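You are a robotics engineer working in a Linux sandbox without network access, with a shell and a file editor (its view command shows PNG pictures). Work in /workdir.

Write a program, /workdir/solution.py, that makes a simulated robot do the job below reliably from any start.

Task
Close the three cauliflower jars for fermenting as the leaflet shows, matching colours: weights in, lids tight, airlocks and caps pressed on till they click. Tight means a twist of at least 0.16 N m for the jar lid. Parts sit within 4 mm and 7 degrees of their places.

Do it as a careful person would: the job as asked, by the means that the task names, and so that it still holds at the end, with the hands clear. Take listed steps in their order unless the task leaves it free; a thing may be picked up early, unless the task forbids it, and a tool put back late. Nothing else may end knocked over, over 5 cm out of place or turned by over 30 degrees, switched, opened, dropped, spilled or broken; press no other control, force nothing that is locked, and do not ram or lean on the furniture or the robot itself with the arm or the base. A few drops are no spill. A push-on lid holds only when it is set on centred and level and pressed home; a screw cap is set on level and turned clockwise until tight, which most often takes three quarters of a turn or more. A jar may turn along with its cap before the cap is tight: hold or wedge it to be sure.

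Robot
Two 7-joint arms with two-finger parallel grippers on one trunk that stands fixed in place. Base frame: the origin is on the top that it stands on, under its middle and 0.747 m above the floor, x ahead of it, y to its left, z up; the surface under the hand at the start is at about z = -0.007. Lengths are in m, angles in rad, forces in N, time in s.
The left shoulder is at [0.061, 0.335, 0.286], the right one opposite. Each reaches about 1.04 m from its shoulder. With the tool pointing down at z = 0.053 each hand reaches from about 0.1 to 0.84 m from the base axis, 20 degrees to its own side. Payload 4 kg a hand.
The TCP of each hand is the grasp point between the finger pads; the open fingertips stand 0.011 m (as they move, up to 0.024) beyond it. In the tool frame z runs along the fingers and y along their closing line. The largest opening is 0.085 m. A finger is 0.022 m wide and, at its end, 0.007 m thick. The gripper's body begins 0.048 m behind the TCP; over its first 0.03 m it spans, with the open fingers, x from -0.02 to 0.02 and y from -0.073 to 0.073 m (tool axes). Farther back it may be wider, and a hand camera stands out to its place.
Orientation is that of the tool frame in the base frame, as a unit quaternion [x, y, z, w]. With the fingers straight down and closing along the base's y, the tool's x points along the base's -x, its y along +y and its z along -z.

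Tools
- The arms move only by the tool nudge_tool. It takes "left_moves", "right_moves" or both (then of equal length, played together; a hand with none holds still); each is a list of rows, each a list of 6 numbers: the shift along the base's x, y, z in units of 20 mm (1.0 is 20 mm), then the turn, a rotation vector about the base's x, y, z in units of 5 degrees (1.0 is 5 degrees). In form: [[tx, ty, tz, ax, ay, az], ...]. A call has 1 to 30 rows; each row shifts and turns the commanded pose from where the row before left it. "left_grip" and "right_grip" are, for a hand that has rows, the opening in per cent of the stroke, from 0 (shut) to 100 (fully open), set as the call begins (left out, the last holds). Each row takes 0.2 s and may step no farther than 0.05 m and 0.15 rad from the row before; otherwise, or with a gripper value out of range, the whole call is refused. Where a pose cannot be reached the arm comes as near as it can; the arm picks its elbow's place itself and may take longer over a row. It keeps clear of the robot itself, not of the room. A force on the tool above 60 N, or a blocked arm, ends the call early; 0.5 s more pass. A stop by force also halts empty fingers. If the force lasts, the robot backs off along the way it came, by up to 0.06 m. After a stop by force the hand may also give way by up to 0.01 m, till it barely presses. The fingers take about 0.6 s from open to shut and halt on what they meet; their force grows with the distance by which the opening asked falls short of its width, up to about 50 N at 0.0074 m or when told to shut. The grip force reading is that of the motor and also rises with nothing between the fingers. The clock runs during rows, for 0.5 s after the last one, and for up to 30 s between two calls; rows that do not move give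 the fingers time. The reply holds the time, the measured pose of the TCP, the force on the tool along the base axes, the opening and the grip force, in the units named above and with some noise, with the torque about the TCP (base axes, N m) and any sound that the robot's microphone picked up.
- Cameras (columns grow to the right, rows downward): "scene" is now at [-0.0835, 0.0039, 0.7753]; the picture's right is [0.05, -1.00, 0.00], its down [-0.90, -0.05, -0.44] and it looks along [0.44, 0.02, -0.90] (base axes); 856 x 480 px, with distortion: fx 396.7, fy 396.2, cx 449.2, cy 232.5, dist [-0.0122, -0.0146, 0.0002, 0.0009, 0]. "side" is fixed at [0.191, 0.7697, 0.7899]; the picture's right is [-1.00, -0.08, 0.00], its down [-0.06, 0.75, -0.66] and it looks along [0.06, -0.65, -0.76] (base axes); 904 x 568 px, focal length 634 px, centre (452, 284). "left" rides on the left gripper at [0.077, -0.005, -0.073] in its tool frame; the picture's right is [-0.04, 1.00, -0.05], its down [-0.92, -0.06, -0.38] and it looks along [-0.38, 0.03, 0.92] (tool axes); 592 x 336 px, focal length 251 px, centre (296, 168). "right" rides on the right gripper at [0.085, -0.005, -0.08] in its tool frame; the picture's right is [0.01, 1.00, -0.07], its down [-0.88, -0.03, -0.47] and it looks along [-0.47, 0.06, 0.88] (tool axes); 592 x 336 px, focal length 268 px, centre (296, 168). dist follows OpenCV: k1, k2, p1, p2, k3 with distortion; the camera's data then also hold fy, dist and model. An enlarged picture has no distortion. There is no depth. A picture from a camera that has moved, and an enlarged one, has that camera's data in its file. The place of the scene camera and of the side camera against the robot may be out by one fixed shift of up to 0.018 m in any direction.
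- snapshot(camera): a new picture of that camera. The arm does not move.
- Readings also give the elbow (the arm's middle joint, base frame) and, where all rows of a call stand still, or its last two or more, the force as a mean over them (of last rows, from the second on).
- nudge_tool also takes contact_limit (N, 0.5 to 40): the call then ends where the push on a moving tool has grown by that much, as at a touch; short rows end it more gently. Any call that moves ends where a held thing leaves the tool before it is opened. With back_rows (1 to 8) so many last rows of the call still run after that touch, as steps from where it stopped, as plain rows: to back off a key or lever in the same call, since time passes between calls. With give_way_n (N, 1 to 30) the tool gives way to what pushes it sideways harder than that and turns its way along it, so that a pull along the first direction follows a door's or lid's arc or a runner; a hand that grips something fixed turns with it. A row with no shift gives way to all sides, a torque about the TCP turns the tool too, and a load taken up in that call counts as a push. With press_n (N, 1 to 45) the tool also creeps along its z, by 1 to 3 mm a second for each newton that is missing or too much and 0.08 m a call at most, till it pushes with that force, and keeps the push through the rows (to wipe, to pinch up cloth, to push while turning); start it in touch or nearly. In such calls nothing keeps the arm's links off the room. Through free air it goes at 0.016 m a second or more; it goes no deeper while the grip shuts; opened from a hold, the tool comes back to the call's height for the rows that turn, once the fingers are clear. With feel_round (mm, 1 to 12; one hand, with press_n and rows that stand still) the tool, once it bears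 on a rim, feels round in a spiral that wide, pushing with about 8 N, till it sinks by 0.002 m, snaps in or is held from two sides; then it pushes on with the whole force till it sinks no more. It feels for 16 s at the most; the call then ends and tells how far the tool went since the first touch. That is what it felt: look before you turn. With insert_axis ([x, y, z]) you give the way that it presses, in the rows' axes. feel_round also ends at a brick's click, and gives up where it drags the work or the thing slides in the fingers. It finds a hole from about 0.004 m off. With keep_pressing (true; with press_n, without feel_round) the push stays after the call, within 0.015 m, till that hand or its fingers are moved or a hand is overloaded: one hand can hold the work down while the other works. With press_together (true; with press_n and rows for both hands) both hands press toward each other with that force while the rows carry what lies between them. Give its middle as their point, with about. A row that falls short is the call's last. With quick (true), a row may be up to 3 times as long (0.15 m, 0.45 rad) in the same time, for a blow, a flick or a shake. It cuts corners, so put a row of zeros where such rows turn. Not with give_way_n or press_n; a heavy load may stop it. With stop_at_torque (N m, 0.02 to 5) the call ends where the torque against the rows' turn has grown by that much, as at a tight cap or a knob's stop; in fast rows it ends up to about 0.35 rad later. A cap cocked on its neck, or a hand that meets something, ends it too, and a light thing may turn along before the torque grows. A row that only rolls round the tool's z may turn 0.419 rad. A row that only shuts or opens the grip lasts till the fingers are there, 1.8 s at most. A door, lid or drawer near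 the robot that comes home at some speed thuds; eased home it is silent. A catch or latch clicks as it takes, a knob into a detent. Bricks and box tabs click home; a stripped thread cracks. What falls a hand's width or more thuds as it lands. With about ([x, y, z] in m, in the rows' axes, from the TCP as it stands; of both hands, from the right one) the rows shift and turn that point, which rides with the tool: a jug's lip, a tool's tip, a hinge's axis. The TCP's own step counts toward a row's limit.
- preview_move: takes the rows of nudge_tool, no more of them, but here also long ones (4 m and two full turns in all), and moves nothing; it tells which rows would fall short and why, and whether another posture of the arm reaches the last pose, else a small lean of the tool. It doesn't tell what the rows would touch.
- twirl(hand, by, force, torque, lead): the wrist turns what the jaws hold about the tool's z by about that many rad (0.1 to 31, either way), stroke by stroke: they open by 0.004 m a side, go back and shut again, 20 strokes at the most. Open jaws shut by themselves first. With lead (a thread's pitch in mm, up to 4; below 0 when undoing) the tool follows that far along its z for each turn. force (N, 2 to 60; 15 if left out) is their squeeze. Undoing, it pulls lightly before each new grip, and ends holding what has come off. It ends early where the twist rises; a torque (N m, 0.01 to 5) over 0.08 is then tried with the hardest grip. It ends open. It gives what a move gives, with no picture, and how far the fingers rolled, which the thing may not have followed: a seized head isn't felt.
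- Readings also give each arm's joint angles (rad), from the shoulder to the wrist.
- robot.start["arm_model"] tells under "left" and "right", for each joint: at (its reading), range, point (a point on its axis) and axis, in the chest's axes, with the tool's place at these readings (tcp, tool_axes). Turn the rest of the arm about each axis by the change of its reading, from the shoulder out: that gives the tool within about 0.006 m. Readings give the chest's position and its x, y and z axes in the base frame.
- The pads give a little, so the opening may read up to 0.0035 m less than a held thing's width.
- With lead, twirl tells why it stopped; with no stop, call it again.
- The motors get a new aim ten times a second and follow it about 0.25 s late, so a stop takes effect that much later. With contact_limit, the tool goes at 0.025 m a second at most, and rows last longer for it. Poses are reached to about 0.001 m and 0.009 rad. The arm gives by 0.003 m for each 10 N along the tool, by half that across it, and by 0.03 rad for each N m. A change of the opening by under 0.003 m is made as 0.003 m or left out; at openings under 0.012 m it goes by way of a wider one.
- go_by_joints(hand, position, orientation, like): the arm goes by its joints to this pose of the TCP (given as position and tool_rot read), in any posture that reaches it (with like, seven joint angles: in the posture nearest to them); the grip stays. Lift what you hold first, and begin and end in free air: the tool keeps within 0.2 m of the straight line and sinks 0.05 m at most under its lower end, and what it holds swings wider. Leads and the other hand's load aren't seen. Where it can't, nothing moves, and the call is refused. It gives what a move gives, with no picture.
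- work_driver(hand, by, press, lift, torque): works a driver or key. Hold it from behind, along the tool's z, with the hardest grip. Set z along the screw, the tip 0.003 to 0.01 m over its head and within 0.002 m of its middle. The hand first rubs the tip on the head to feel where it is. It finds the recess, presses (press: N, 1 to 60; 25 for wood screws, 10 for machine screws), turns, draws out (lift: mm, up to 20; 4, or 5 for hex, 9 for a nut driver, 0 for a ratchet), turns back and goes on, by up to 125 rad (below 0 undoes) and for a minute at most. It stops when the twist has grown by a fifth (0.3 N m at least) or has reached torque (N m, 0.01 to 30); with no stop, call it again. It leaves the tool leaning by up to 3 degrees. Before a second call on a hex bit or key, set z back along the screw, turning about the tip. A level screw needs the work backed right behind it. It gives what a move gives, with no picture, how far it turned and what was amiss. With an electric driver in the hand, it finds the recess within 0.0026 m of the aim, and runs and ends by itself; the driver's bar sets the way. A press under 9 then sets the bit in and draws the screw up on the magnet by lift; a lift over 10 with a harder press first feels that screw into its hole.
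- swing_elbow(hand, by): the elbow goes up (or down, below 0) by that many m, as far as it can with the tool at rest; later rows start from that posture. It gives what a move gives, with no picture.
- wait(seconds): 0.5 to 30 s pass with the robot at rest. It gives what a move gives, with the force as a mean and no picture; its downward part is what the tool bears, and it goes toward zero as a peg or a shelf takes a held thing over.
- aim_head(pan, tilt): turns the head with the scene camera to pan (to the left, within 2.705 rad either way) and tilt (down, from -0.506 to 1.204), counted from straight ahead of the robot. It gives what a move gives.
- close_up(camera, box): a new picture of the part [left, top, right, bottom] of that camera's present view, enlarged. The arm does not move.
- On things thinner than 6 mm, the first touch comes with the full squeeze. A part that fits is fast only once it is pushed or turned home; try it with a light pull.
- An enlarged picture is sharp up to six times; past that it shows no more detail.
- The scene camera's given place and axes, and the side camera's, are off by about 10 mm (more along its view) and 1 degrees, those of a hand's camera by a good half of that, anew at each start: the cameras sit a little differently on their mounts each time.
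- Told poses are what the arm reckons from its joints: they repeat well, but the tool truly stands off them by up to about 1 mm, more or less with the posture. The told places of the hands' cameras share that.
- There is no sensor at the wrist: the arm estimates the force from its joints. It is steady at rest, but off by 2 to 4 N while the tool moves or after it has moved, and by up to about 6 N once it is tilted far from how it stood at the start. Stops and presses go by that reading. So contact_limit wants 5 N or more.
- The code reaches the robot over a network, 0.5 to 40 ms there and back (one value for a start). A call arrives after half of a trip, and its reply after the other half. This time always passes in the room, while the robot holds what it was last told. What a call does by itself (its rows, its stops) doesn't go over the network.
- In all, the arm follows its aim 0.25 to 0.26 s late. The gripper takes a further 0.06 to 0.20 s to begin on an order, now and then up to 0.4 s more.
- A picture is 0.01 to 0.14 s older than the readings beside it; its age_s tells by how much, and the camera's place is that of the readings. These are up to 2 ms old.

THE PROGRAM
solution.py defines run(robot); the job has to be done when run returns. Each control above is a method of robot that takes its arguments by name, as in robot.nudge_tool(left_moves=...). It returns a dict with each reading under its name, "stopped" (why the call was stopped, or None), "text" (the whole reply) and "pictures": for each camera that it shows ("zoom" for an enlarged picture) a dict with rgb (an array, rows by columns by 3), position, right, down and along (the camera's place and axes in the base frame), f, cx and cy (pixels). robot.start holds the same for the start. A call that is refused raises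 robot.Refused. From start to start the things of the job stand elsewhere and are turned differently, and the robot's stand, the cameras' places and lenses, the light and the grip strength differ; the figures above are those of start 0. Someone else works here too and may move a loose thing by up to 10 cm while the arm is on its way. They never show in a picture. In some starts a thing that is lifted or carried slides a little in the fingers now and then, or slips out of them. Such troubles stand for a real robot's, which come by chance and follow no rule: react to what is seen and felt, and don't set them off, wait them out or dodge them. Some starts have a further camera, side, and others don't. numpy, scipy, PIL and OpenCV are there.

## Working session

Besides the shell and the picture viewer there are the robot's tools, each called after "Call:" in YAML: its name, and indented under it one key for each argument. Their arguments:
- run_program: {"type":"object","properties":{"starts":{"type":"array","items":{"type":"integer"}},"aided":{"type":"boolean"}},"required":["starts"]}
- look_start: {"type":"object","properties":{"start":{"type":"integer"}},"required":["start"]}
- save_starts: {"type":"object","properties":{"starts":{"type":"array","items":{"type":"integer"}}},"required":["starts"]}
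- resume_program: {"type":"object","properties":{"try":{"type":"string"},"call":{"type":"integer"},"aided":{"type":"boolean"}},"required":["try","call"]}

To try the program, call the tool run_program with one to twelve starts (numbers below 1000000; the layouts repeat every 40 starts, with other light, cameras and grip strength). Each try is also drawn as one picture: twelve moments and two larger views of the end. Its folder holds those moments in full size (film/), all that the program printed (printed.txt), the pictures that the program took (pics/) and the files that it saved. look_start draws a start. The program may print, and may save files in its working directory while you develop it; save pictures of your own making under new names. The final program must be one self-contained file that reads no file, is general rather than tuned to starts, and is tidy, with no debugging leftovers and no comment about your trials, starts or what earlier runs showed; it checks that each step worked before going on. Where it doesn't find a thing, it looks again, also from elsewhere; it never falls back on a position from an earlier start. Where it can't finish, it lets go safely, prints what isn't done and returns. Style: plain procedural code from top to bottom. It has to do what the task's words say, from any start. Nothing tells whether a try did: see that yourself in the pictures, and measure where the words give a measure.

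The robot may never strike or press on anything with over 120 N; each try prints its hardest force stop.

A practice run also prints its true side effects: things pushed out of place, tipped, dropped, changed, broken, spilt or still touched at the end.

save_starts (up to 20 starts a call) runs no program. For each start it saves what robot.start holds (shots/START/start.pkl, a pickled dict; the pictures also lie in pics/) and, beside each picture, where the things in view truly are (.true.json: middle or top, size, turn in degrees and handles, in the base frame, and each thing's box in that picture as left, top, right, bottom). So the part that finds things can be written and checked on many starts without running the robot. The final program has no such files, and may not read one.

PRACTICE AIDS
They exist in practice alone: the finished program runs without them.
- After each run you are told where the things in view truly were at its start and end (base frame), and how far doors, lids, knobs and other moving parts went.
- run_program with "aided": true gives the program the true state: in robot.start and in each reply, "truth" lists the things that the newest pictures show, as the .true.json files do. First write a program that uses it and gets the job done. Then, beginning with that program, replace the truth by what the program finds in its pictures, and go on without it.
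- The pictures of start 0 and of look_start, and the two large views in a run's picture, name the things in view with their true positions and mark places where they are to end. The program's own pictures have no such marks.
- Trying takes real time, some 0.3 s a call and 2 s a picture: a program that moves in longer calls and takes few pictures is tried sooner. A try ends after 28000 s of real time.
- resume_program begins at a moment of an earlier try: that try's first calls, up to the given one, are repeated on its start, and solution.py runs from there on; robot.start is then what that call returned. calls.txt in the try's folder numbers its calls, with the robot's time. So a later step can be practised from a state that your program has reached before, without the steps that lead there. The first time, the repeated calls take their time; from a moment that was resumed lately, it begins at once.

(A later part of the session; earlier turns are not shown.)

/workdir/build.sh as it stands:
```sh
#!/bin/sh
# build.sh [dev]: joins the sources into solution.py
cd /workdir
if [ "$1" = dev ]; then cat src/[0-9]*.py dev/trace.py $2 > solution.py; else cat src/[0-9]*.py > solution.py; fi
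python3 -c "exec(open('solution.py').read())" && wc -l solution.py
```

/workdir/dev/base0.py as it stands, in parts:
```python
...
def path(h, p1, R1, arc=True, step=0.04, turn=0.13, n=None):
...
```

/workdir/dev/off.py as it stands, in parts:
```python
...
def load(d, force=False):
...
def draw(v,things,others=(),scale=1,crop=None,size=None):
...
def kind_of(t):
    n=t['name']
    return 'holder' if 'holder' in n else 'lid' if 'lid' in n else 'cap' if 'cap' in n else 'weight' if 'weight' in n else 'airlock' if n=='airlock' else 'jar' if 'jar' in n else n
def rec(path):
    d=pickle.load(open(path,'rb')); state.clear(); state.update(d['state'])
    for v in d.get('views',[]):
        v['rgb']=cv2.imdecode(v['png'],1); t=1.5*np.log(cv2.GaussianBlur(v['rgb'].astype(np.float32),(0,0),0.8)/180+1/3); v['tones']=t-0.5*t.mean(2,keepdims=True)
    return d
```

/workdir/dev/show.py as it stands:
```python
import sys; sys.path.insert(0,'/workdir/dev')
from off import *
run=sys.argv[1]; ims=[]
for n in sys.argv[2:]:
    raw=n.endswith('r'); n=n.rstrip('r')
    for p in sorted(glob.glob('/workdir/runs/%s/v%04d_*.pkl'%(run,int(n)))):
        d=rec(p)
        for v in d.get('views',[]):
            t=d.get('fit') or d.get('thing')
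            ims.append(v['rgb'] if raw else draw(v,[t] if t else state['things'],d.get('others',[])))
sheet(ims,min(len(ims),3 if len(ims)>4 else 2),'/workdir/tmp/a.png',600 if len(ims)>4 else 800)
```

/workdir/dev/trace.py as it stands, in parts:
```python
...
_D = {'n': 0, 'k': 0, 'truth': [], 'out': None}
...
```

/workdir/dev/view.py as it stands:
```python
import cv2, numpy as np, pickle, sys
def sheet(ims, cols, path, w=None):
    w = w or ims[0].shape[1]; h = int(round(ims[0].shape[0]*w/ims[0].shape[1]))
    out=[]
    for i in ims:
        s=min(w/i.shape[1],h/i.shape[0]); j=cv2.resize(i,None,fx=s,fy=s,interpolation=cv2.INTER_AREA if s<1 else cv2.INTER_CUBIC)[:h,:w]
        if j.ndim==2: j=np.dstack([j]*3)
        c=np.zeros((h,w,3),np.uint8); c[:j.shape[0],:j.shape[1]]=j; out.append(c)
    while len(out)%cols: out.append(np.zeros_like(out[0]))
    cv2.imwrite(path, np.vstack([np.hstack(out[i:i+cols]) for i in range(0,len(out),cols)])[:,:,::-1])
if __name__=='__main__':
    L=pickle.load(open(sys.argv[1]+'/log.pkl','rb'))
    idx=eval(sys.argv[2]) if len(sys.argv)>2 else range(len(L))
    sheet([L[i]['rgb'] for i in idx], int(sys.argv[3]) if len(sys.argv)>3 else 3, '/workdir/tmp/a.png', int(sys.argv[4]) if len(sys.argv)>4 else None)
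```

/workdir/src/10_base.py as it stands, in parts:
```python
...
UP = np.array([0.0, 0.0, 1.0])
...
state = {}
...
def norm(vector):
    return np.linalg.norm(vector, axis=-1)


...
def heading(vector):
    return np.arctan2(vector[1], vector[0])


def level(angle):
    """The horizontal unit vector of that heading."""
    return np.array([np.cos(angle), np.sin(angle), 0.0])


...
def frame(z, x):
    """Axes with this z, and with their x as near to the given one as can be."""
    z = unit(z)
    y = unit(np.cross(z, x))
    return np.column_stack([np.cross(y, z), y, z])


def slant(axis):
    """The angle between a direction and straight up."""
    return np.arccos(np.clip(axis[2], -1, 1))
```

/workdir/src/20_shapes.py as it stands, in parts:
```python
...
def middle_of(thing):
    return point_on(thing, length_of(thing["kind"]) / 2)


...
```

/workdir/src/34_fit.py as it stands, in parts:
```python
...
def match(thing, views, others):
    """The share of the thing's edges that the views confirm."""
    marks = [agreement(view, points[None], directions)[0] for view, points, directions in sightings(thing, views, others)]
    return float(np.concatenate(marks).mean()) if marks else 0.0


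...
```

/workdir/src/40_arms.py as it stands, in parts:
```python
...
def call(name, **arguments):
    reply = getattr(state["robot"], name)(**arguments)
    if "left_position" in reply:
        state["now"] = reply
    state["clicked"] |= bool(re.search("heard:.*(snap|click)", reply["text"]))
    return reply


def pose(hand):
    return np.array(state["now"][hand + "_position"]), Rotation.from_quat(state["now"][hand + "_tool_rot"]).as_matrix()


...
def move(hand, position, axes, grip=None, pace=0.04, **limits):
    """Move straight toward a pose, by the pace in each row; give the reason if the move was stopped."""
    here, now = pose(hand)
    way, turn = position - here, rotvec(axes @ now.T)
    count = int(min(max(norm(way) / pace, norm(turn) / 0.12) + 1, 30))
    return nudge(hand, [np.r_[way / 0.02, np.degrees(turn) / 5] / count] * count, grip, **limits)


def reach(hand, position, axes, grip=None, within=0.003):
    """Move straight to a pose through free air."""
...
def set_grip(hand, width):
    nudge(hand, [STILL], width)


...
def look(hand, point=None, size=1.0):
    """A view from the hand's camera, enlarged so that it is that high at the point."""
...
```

View /workdir/tmp/a.png

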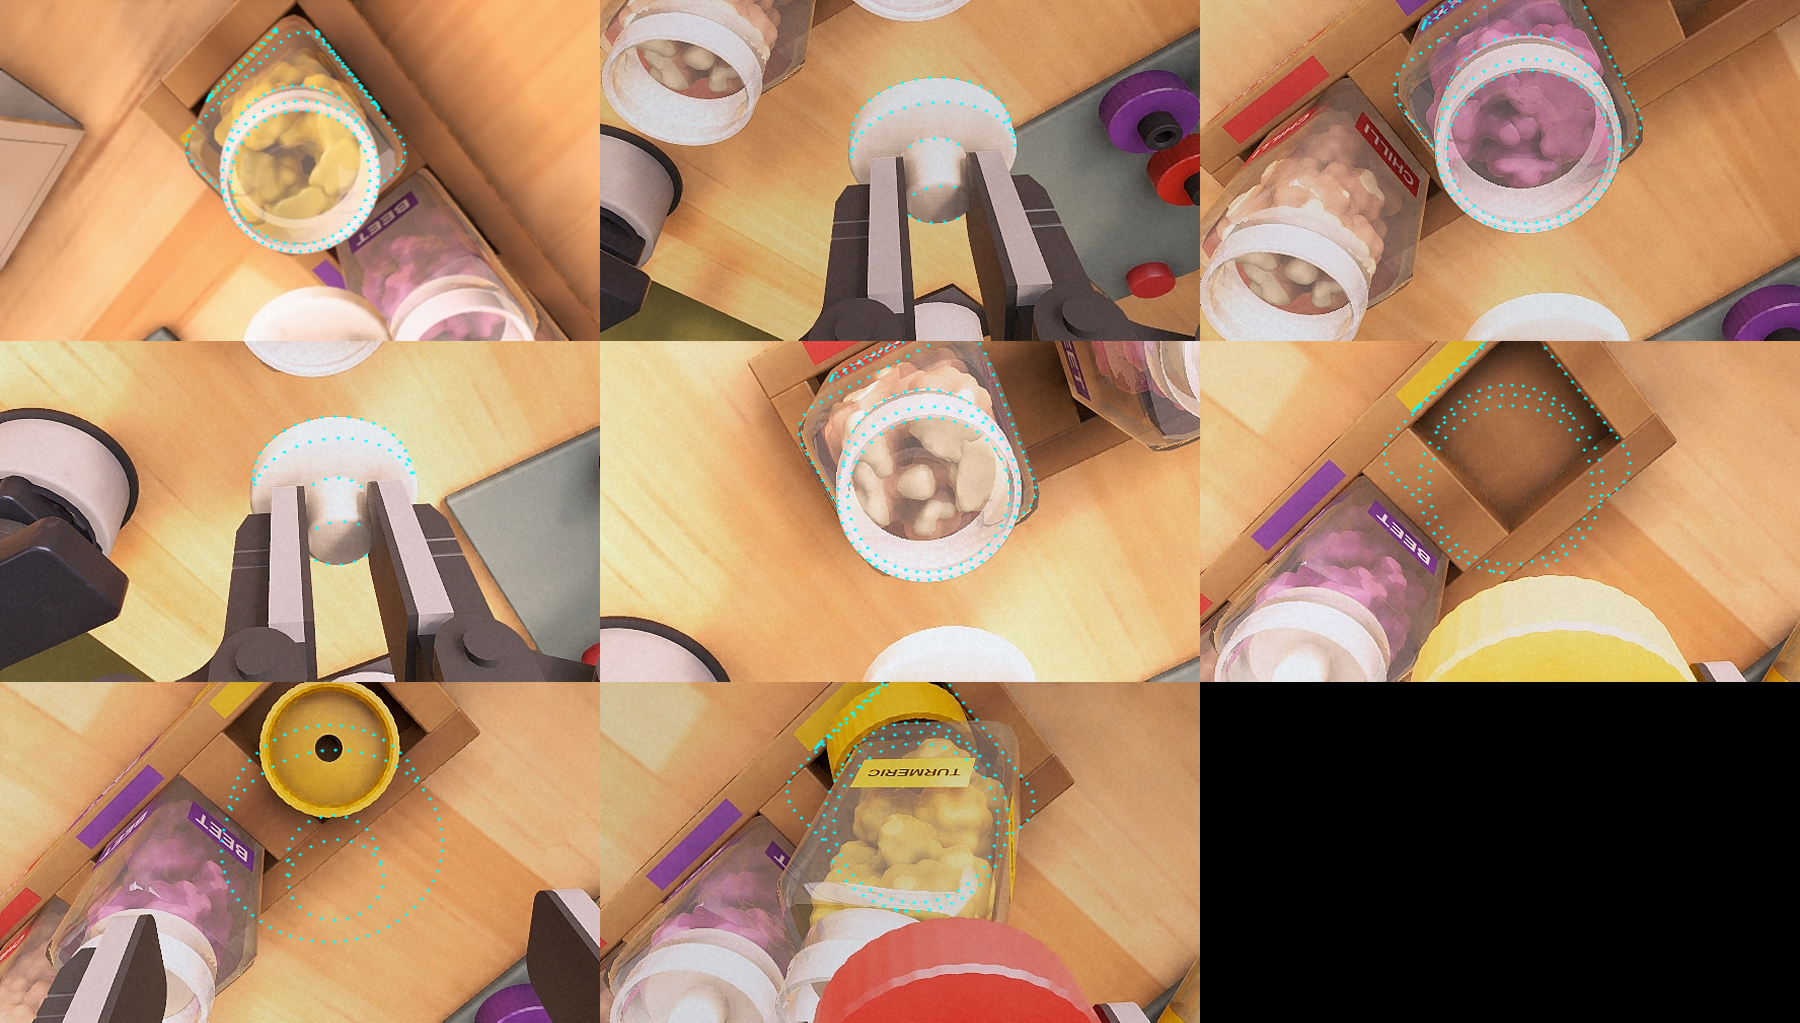

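View /workdir/runs/012_start4/film.png

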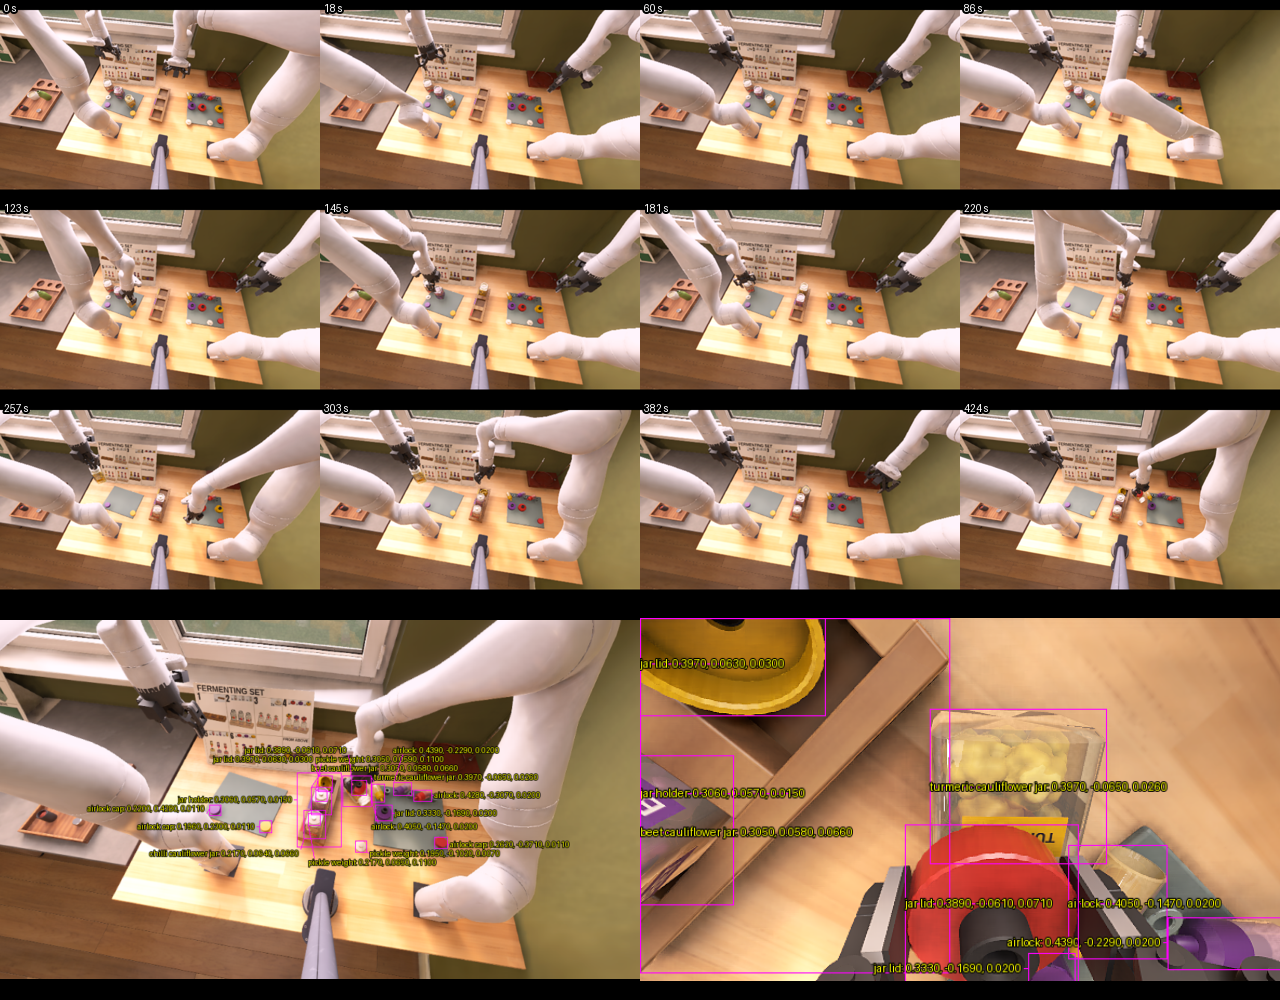

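```bash
cd /workdir && python3 dev/show.py 012_start10 301r 313r && python3 - <<'EOF'
import sys; sys.path.insert(0,'/workdir/dev')
from off import *
d=rec('/workdir/runs/012_start10/v0301_check.pkl')
print(state['table'])
for t in state['things']+state['boards']: print(t['kind'],t['colour'],t['pos'],np.degrees(heading(t['axes'][:,0])),t['axes'][:,2])
for t in d['truth']: print(t)
EOF
```

```text
-0.007971662669089564
holder None [ 0.355  0.029 -0.008] 2.7838864535717525 [0. 0. 1.]
press None [ 0.5396 -0.3381 -0.008 ] 81.99627255478207 [0. 0. 1.]
lid red [0.4421 0.033  0.101 ] 2.7838864535717525 [0. 0. 1.]
lid yellow [0.2664 0.0255 0.101 ] 2.9707613050279433 [0.0003 0.0044 1.    ]
lid purple [0.3541 0.031  0.101 ] 2.7838864535717525 [0. 0. 1.]
jar yellow [0.2667 0.0255 0.006 ] 2.784876240220021 [ 0.0028 -0.0032  1.    ]
jar purple [0.3536 0.0311 0.006 ] 2.7468259798871872 [0.0026 0.     1.    ]
jar red [0.4417 0.0338 0.006 ] 2.6741841525449472 [ 0.0018 -0.01    0.9999]
cap purple [0.2693 0.336  0.    ] 0.03993869986841142 [-0. -0.  1.]
cap red [ 0.1799 -0.0745  0.    ] 0.4575488158487778 [0. 0. 1.]
cap yellow [ 0.1657 -0.2699  0.    ] 0.3270870458282589 [0. 0. 1.]
weight None [0.2656 0.0246 0.095 ] 2.7838864535717525 [0. 0. 1.]
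weight None [0.3534 0.0306 0.095 ] 2.7838864535717525 [0. 0. 1.]
weight None [0.4428 0.0329 0.095 ] 2.7838864535717525 [0. 0. 1.]
stands None [ 0.281  -0.1906 -0.008 ] -93.49246757585377 [0. 0. 1.]
airlock purple [ 0.4661 -0.2129  0.0056] 38.91023830556738 [-0.3381 -0.9409  0.0194]
airlock yellow [0.267  0.0249 0.1195] 2.7838864535717525 [0. 0. 1.]
airlock red [ 0.4138 -0.039   0.0057] -28.28576137890659 [-0.9842 -0.1756  0.0225]
large board None [ 0.2808 -0.1902 -0.008 ] 176.3995636365307 [0. 0. 1.]
small board None [ 0.3017  0.4111 -0.008 ] 166.30647904011067 [0. 0. 1.]
{'name': 'jar holder', 'centre': [0.355, 0.029, 0.009], 'size': [0.27, 0.092, 0.036], 'yaw': 2.0, 'tilt': 0, 'foot_top_z': [-0.009, 0.027]}
{'name': 'turmeric cauliflower jar', 'centre': [0.266, 0.026, 0.06], 'size': [0.058, 0.058, 0.11], 'yaw': 1.0, 'tilt': 0, 'foot_top_z': [0.005, 0.115]}
{'name': 'pickle weight', 'centre': [0.266, 0.025, 0.104], 'size': [0.038, 0.038, 0.02], 'yaw': -54.0, 'tilt': 0, 'foot_top_z': [0.094, 0.114]}
{'name': 'beet cauliflower jar', 'centre': [0.355, 0.029, 0.06], 'size': [0.058, 0.058, 0.11], 'yaw': -88.0, 'tilt': 0, 'foot_top_z': [0.005, 0.115]}
{'name': 'pickle weight', 'centre': [0.443, 0.031, 0.104], 'size': [0.038, 0.038, 0.02], 'yaw': 78.0, 'tilt': 0, 'foot_top_z': [0.094, 0.114]}
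{'name': 'chilli cauliflower jar', 'centre': [0.443, 0.032, 0.06], 'size': [0.058, 0.058, 0.11], 'yaw': 0.0, 'tilt': 0, 'foot_top_z': [0.005, 0.115]}
{'name': 'pickle weight', 'centre': [0.354, 0.03, 0.104], 'size': [0.038, 0.038, 0.02], 'yaw': 134.0, 'tilt': 0, 'foot_top_z': [0.094, 0.114]}
{'name': 'jar lid', 'centre': [0.266, 0.026, 0.116], 'size': [0.055, 0.055, 0.031], 'yaw': 14.0, 'tilt': 0, 'foot_top_z': [0.1, 0.131]}
{'name': 'airlock', 'centre': [0.266, 0.026, 0.153], 'size': [0.031, 0.031, 0.069], 'yaw': 172.0, 'tilt': 0, 'foot_top_z': [0.118, 0.187]}
{'name': 'airlock cap', 'centre': [0.166, -0.272, 0.005], 'size': [0.038, 0.038, 0.013], 'yaw': 83.0, 'tilt': 0, 'foot_top_z': [-0.001, 0.012]}
{'name': 'jar lid', 'centre': [0.355, 0.029, 0.116], 'size': [0.055, 0.055, 0.031], 'yaw': -97.0, 'tilt': 0, 'foot_top_z': [0.1, 0.131]}
{'name': 'airlock', 'centre': [0.455, -0.246, 0.006], 'size': [0.031, 0.031, 0.069], 'yaw': 160.0, 'tilt': 90, 'foot_top_z': [-0.012, 0.024]}
{'name': 'airlock cap', 'centre': [0.27, 0.336, 0.005], 'size': [0.038, 0.038, 0.013], 'yaw': -177.0, 'tilt': 0, 'foot_top_z': [-0.001, 0.012]}
{'name': 'jar lid', 'centre': [0.443, 0.032, 0.116], 'size': [0.055, 0.055, 0.031], 'yaw': -172.0, 'tilt': 0, 'foot_top_z': [0.1, 0.131]}
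{'name': 'airlock', 'centre': [0.381, -0.045, 0.006], 'size': [0.031, 0.031, 0.069], 'yaw': 101.0, 'tilt': 90, 'foot_top_z': [-0.015, 0.028]}
{'name': 'airlock cap', 'centre': [0.18, -0.076, 0.005], 'size': [0.038, 0.038, 0.013], 'yaw': 40.0, 'tilt': 0, 'foot_top_z': [-0.001, 0.012]}
```

View /workdir/tmp/a.png

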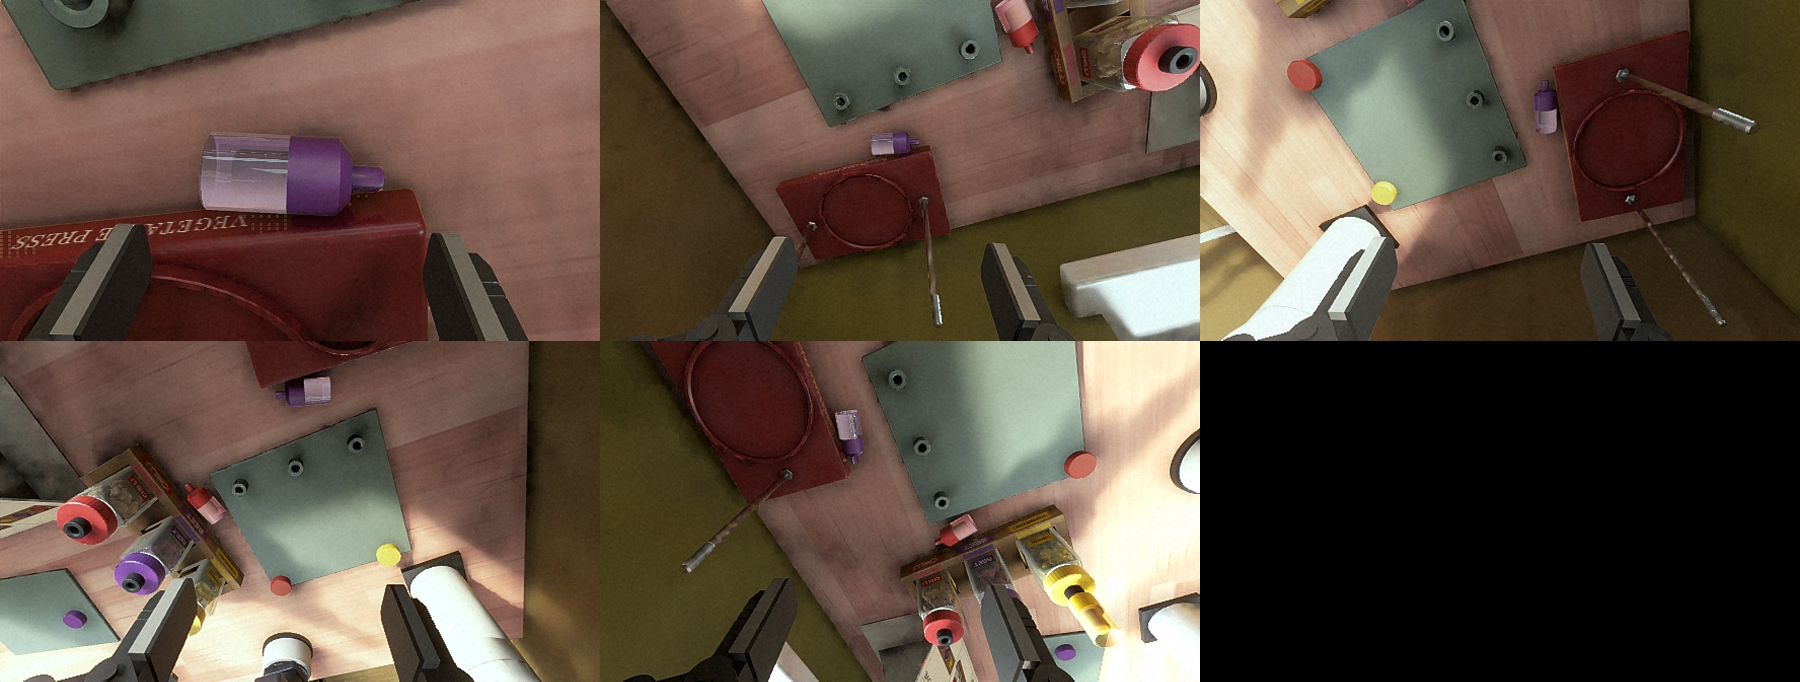

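```bash
cd /workdir && cat dev/t4.py dev/t5.py; sed -n 296,312p runs/012_start10/calls.txt; cat runs/012_start10/printed.txt | head -20; ls dev runs
```

```text
exec(open('/workdir/dev/off.py').read())
cv2.setNumThreads(1)
for d in RUNS[int(sys.argv[1])::2]:
    V,cloud,T=load(d); sv={'views':V}; state['table']=-0.005; t0=time.time()
    known=find_holder(sv); state['table']=known[0]['pos'][2]+0.0007
    B=state['boards']=find_slab('large board',sv,known); B+=find_slab('small board',sv,known+B)
    known+=find_slab('press',sv,known+B)
    for kind in ('lid','jar','cap','weight'): known+=find(kind,COLOURS if kind!='weight' else [None]*3,sv,known)
    known+=best_fit(quarter_turns([{**B[0],'kind':'stands'}]),sv,known)
    t1=time.time()
    known+=find('airlock',COLOURS,sv,known)
    pickle.dump((known+B,T,t1-t0,time.time()-t1),open(d+'/found.pkl','wb'))
exec(open('/workdir/dev/off.py').read())
np.set_printoptions(precision=2)
R=[]
for d in RUNS:
    known,T,t1,t2=pickle.load(open(d+'/found.pkl','rb'))
    for x in T:
        if kind_of(x) not in BODIES: continue
        c=[(norm(np.array(x['centre'])-middle_of(t)),t) for t in known if kind_of(x)==t['kind']]
        e,t=min(c,key=lambda a:a[0]) if c else (1,None)
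        if e>0.005: print('MISS',d,x['name'],x['centre'],x['tilt'],round(e,3))
        else:
            R.append((d,t,e,x))
            if t['kind']=='jar' and {'tur':'yellow','bee':'purple','chi':'red'}[x['name'][:3]]!=t['colour']: print('COLOUR',d)
    R+=[(d,t,0,None) for t in known if t['kind'] not in ENOUGH or t['kind']=='stands']
print('time',t1,t2)
for kind in BODIES:
    G=[r for r in R if r[1]['kind']==kind]
    print(kind,len(G),'match',np.sort([r[1]['match'] for r in G])[[0,1,2,3,len(G)//2,-1]])
    if G[0][3] is None: continue
    E=np.array([middle_of(r[1])-r[3]['centre'] for r in G])*1000
    print('   err',E.mean(0),E.std(0),np.abs(E).max(0),'tilt err',np.sort([abs(np.degrees(slant(r[1]['axes'][:,2]))-r[3]['tilt']) for r in G])[[len(G)//2,-5,-2,-1]])
    if kind in('jar','airlock'):
      for c in COLOURS:
        H=np.array([hsv(r[1]['shade']) for r in G if r[1]['colour']==c]); H[:,0]=wrap(H[:,0],360)
        print('   ',c,len(H),'hue/sat',H.min(0),H.max(0))
    if kind=='jar': print('  yaw',np.sort([abs(wrap(np.degrees(heading(r[1]['axes'][:,0]))-r[3]['yaw'],90)) for r in G])[-12:])
for k in ('stands','small board','large board'): print(k,[(round(r[1]['pos'][1]*100),round(np.degrees(heading(r[1]['axes'][:,1])))) for r in R if r[1]['kind']==k])
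for d in RUNS:
    print(d[-7:],*[np.mean([middle_of(r[1])-r[3]['centre'] for r in R if r[0]==d and r[3] and r[1]['pos'][1]*s>0.13],0).round(4)*1000 for s in (1,-1)],end=' |')
296 580.1 s nudge_tool
297 581.5 s nudge_tool
298 585.5 s go_by_joints
299 593.3 s go_by_joints
300 595.0 s nudge_tool
301 595.0 s close_up
302 595.7 s nudge_tool
303 598.1 s nudge_tool
304 599.7 s nudge_tool
305 600.9 s go_by_joints
306 601.6 s nudge_tool
307 601.6 s close_up
308 603.7 s nudge_tool
309 603.7 s close_up
310 605.6 s nudge_tool
311 605.6 s close_up
312 607.6 s nudge_tool
The airlock for the purple jar: a finger has met something.
The airlock for the purple jar: a finger has met something.
The airlock for the purple jar: a finger has met something.
dev:
ba0.py
base0.py
join.py
meas.py
meas2.py
off.py
show.py
t1.py
t2.py
t3.py
t4.py
t5.py
t6.py
t7.py
t8.py
t9.py
trace.py
view.py

runs:
002_start5
003_start5
004_start5
005_start6
006_start1
007_start1
008_start1
009_start1
010_start0
010_start10
010_start13
010_start14
010_start16
010_start19
010_start2
010_start5
010_start6
010_start9
011_start1
011_start11
011_start12
011_start15
011_start17
011_start18
011_start3
011_start4
011_start7
011_start8
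012_start10
012_start4
```

```bash
cd /workdir && cat > dev/x_probe.py <<'EOF'
def _restore(robot, path):
    state.clear(); state.update(_pickle.load(open(path,'rb'))['state']); state.update(robot=robot, now=robot.start)
    _D['out'] = open('out.txt', 'w', buffering=1)
def run(robot):
    _restore(robot,'/workdir/runs/012_start10/v0296_part.pkl')
    h='right'; p,A=pose(h)
    print(p)
    r=call('nudge_tool',right_moves=[[0,0,-0.1,0,0,0]]*25,contact_limit=7); print(r['text'][:900])
    cv2.imwrite('hit.png',look(h)['rgb'][:,:,::-1])
    for cam in ('scene','side'):
        try: cv2.imwrite('hit_%s.png'%cam,robot.snapshot(camera=cam)['pictures'][cam]['rgb'][:,:,::-1])
        except Exception as e: print(e)
    reach(h,p+0.01*UP,A); set_grip(h,0)
    A=frame(-UP,level(np.radians(172)))
    for x,y in [(0.44,-0.30),(0.43,-0.30),(0.42,-0.30),(0.435,-0.35),(0.42,-0.35),(0.405,-0.35),(0.46,-0.195),(0.475,-0.195)]:
        reach(h,np.array([x,y,0.065]),A)
        s=move(h,np.array([x,y,0.025]),A,pace=0.002,contact_limit=7)
        print(x,y,bool(s),(pose(h)[0][2]-0.0244-state['table'])*1000)
        reach(h,np.array([x,y,0.065]),A)
EOF
./build.sh dev dev/x_probe.py
```

```text
1455 solution.py
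```

Call:
resume_program:
  try: "runs/012_start10"
  call: 302
  aided: true

```text
start 10: the program ran to its end; ended at 651 s after 30 calls; force stops 0; side effects: none; picture: runs/013_start10/film.png
truly, at the start (base frame, m): jar holder middle [0.355, 0.029, 0.009], turned 3.0 degrees; turmeric cauliflower jar middle [0.33, 0.305, 0.054], turned 47.0 degrees; pickle weight middle [0.297, 0.509, 0.009], turned 36.0 degrees; beet cauliflower jar middle [0.35, 0.407, 0.054], turned -31.0 degrees; pickle weight middle [0.201, 0.459, 0.006], turned -171.0 degrees; chilli cauliflower jar middle [0.409, 0.476, 0.054], turned 59.0 degrees; pickle weight middle [0.195, -0.144, 0.009], turned 129.0 degrees; jar lid middle [0.284, -0.085, 0.014], turned -145.0 degrees; airlock middle [0.37, -0.153, 0.014], turned -137.0 degrees; airlock cap middle [0.166, -0.272, 0.005], turned 83.0 degrees; jar lid middle [0.286, -0.166, 0.014], turned 60.0 degrees; airlock middle [0.455, -0.246, 0.006], turned 160.0 degrees; airlock cap middle [0.27, 0.336, 0.005], turned -177.0 degrees; jar lid middle [0.331, -0.235, 0.014], turned -38.0 degrees; airlock middle [0.381, -0.045, 0.006], turned 101.0 degrees; airlock cap middle [0.18, -0.076, 0.005], turned 40.0 degrees
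truly, at the end (base frame, m): jar holder middle [0.355, 0.029, 0.009], turned 2.0 degrees; turmeric cauliflower jar middle [0.266, 0.026, 0.06], turned 1.0 degrees; pickle weight middle [0.266, 0.025, 0.104], turned -54.0 degrees; beet cauliflower jar middle [0.355, 0.029, 0.06], turned -88.0 degrees; chilli cauliflower jar middle [0.443, 0.032, 0.06], turned 0.0 degrees; jar lid middle [0.266, 0.026, 0.116], turned 14.0 degrees; airlock middle [0.266, 0.026, 0.153], turned 172.0 degrees; airlock cap middle [0.166, -0.272, 0.005], turned 83.0 degrees; jar lid middle [0.355, 0.029, 0.116], turned -97.0 degrees; airlock middle [0.455, -0.246, 0.006], turned 160.0 degrees; airlock cap middle [0.27, 0.336, 0.005], turned -177.0 degrees; jar lid middle [0.443, 0.032, 0.116], turned -172.0 degrees; airlock middle [0.381, -0.045, 0.006], turned 101.0 degrees; airlock cap middle [0.18, -0.076, 0.005], turned 40.0 degrees; press base middle [0.54, -0.338, 0.108], turned -99.0 degrees; parts board middle [0.283, -0.192, 0.005], turned -93.0 degrees
[ 0.5 -0.2  0.1]
time: 599.7
left_position: [0.2997, 0.4304, 0.32]
left_tool_rot: [1.0, 0.0, 0.001, 0.0]
left_force: [1.5, 0.6, 0.6]
left_ft_torque: [-0.03, 0.0, 0.02]
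left_gripper_width: 0.0422
left_grip_force: 0.2
left_joint angles: [-0.372, -0.11, 0.026, 1.92, 0.002, 1.33, 0.398]
left_elbow: [0.0151, 0.3181, 0.7041]
right_position: [0.4565, -0.2451, 0.0321]
right_tool_rot: [0.186, 0.983, -0.005, 0.001]
right_force: [0.3, -1.6, 2.0]
right_ft_torque: [0.3, 0.24, -0.06]
right_gripper_width: 0.0851
right_grip_force: 0.5
right_joint angles: [0.195, 0.66, -0.03, 1.988, 0.059, 0.497, 2.498]
right_elbow: [0.3141, -0.2849, 0.618]
right joints allow a turn about the tool's z of: [6.283, -1.571]
chest position: [0.0001, 0.0001, 0.2858]
chest axes: [[1.0, 0.0, 0.0], [0.0, 1.0, 0.0], [0.0, 0.0, 1.0]]
head pan, tilt: [0.199, 1.087]
stopped in row 17 (right hand): the force on the tool changed by as much as was aske
0.44 -0.3 False 8.771662669089563
0.43 -0.3 False 7.871662669089561
0.42 -0.3 False 8.571662669089564
0.435 -0.35 False 8.471662669089561
0.42 -0.35 False 8.671662669089564
0.405 -0.35 False 8.571662669089564
0.46 -0.195 False 8.371662669089561
0.475 -0.195 True 25.37166266908956
```

```bash
cd /workdir && python3 - <<'EOF'
import sys; sys.path.insert(0,'/workdir/dev')
from view import *; import glob
sheet([cv2.imread(p)[:,:,::-1] for p in sorted(glob.glob('runs/013_start10/hit*.png'))],2,'tmp/a.png',900)
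EOF
```

```text
(no output)
```

View /workdir/tmp/a.png

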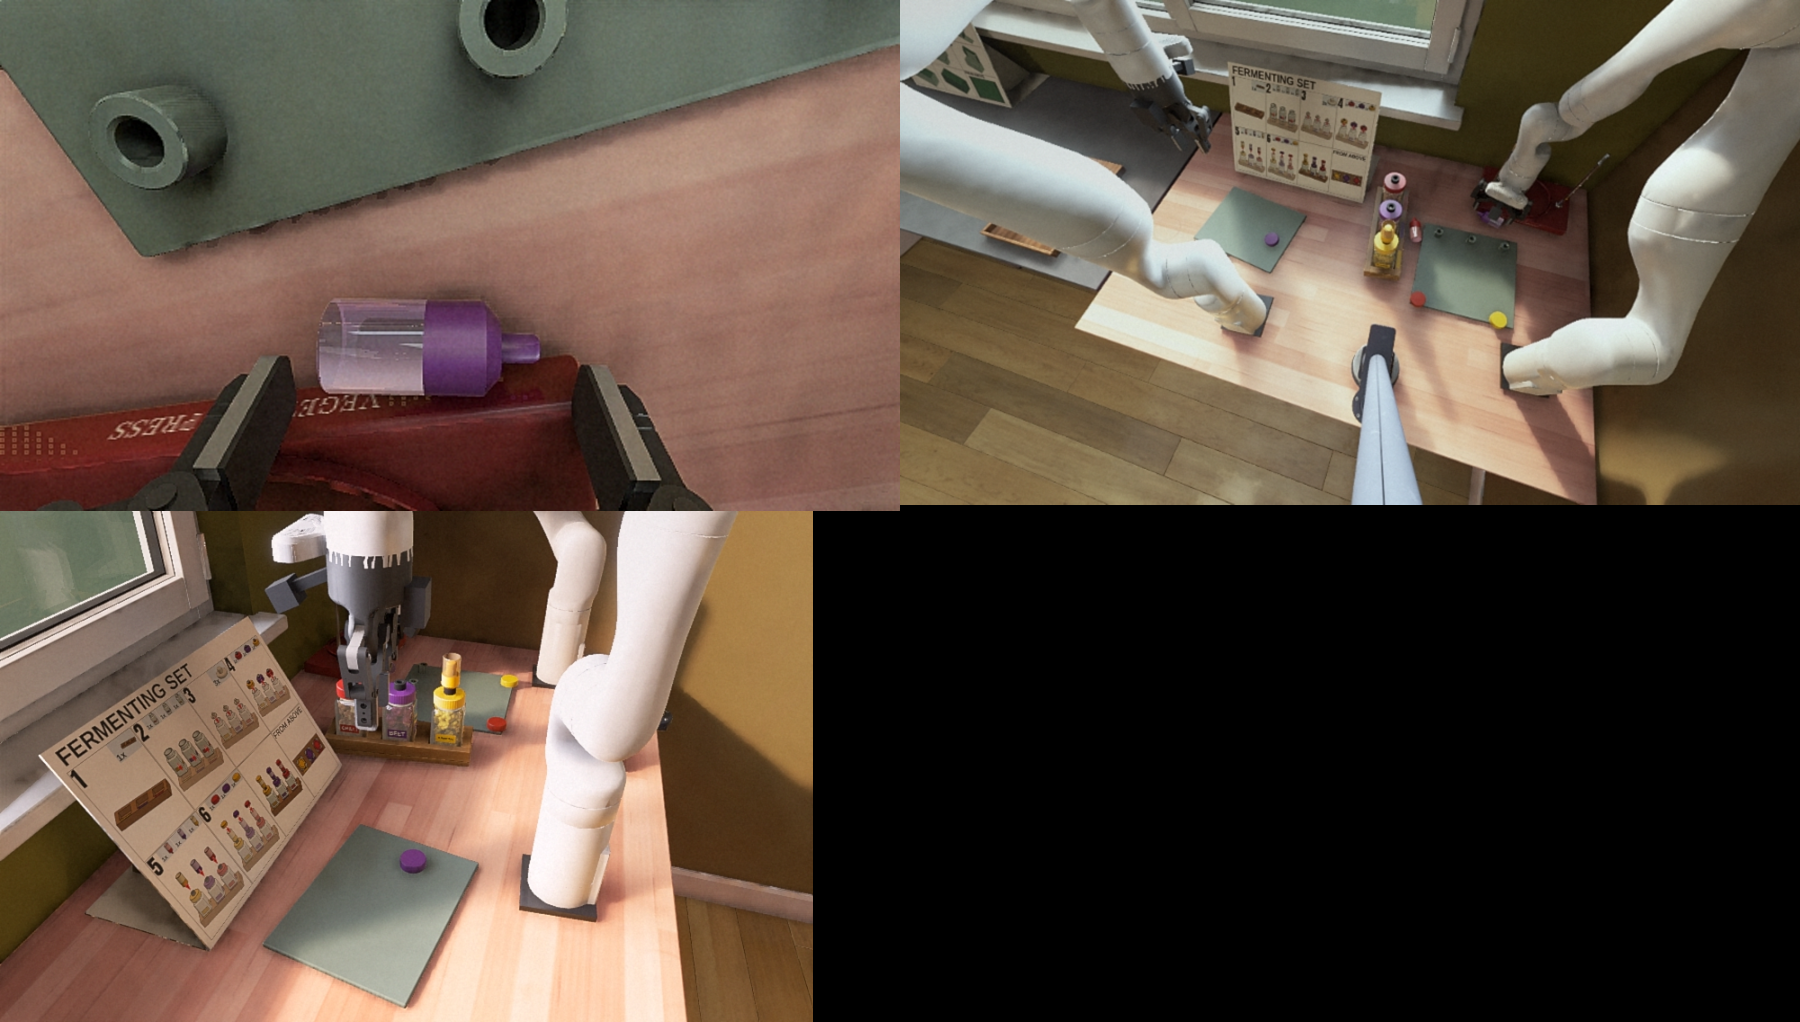

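```bash
cd /workdir && cat > dev/t10.py <<'EOF'
import sys; sys.path.insert(0,'/workdir/dev')
from off import *
ims=[]
for p in sorted(glob.glob('/workdir/runs/012_*/v*_hold.pkl')):
    d=rec(p); t=d['thing']
    if t['kind'] not in sys.argv[1:]: continue
    v=d['views'][0]
    x=min([x for x in d['truth'] if kind_of(x)==t['kind']],key=lambda x:norm(x['centre']-middle_of(t)))
    print(p[-28:],t['hand'],(middle_of(t)-x['centre'])*1000,x['tilt'],np.degrees(slant(t['axes'][:,2])),match(t,[v],[]))
    ims.append(draw(v,[t],[],scale=1)[:, v['rgb'].shape[1]//4:-v['rgb'].shape[1]//4])
sheet(ims,3,'/workdir/tmp/a.png',600)
EOF
python3 dev/t10.py weight
```

```text
s/012_start10/v0127_hold.pkl left [-0.2464 -0.2224  1.3286] 0 0.07689074189791974 0.4137374186620613
s/012_start10/v0149_hold.pkl right [0.265  0.7956 1.5322] 0 0.21780778072555043 0.25126697066897363
s/012_start10/v0167_hold.pkl left [ 0.2656 -2.5288  0.7898] 3 0.1488538910935854 0.24527552834462663
ns/012_start4/v0120_hold.pkl left [0.345  0.4287 1.0278] 0 0.19948127442560531 0.4642460951146264
ns/012_start4/v0139_hold.pkl right [0.5316 0.656  0.8413] 0 0.33976315598353957 0.37096824121681454
ns/012_start4/v0161_hold.pkl right [-0.1712  0.7522  0.5271] 0 0.1916202737507669 0.29949422398051867
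```

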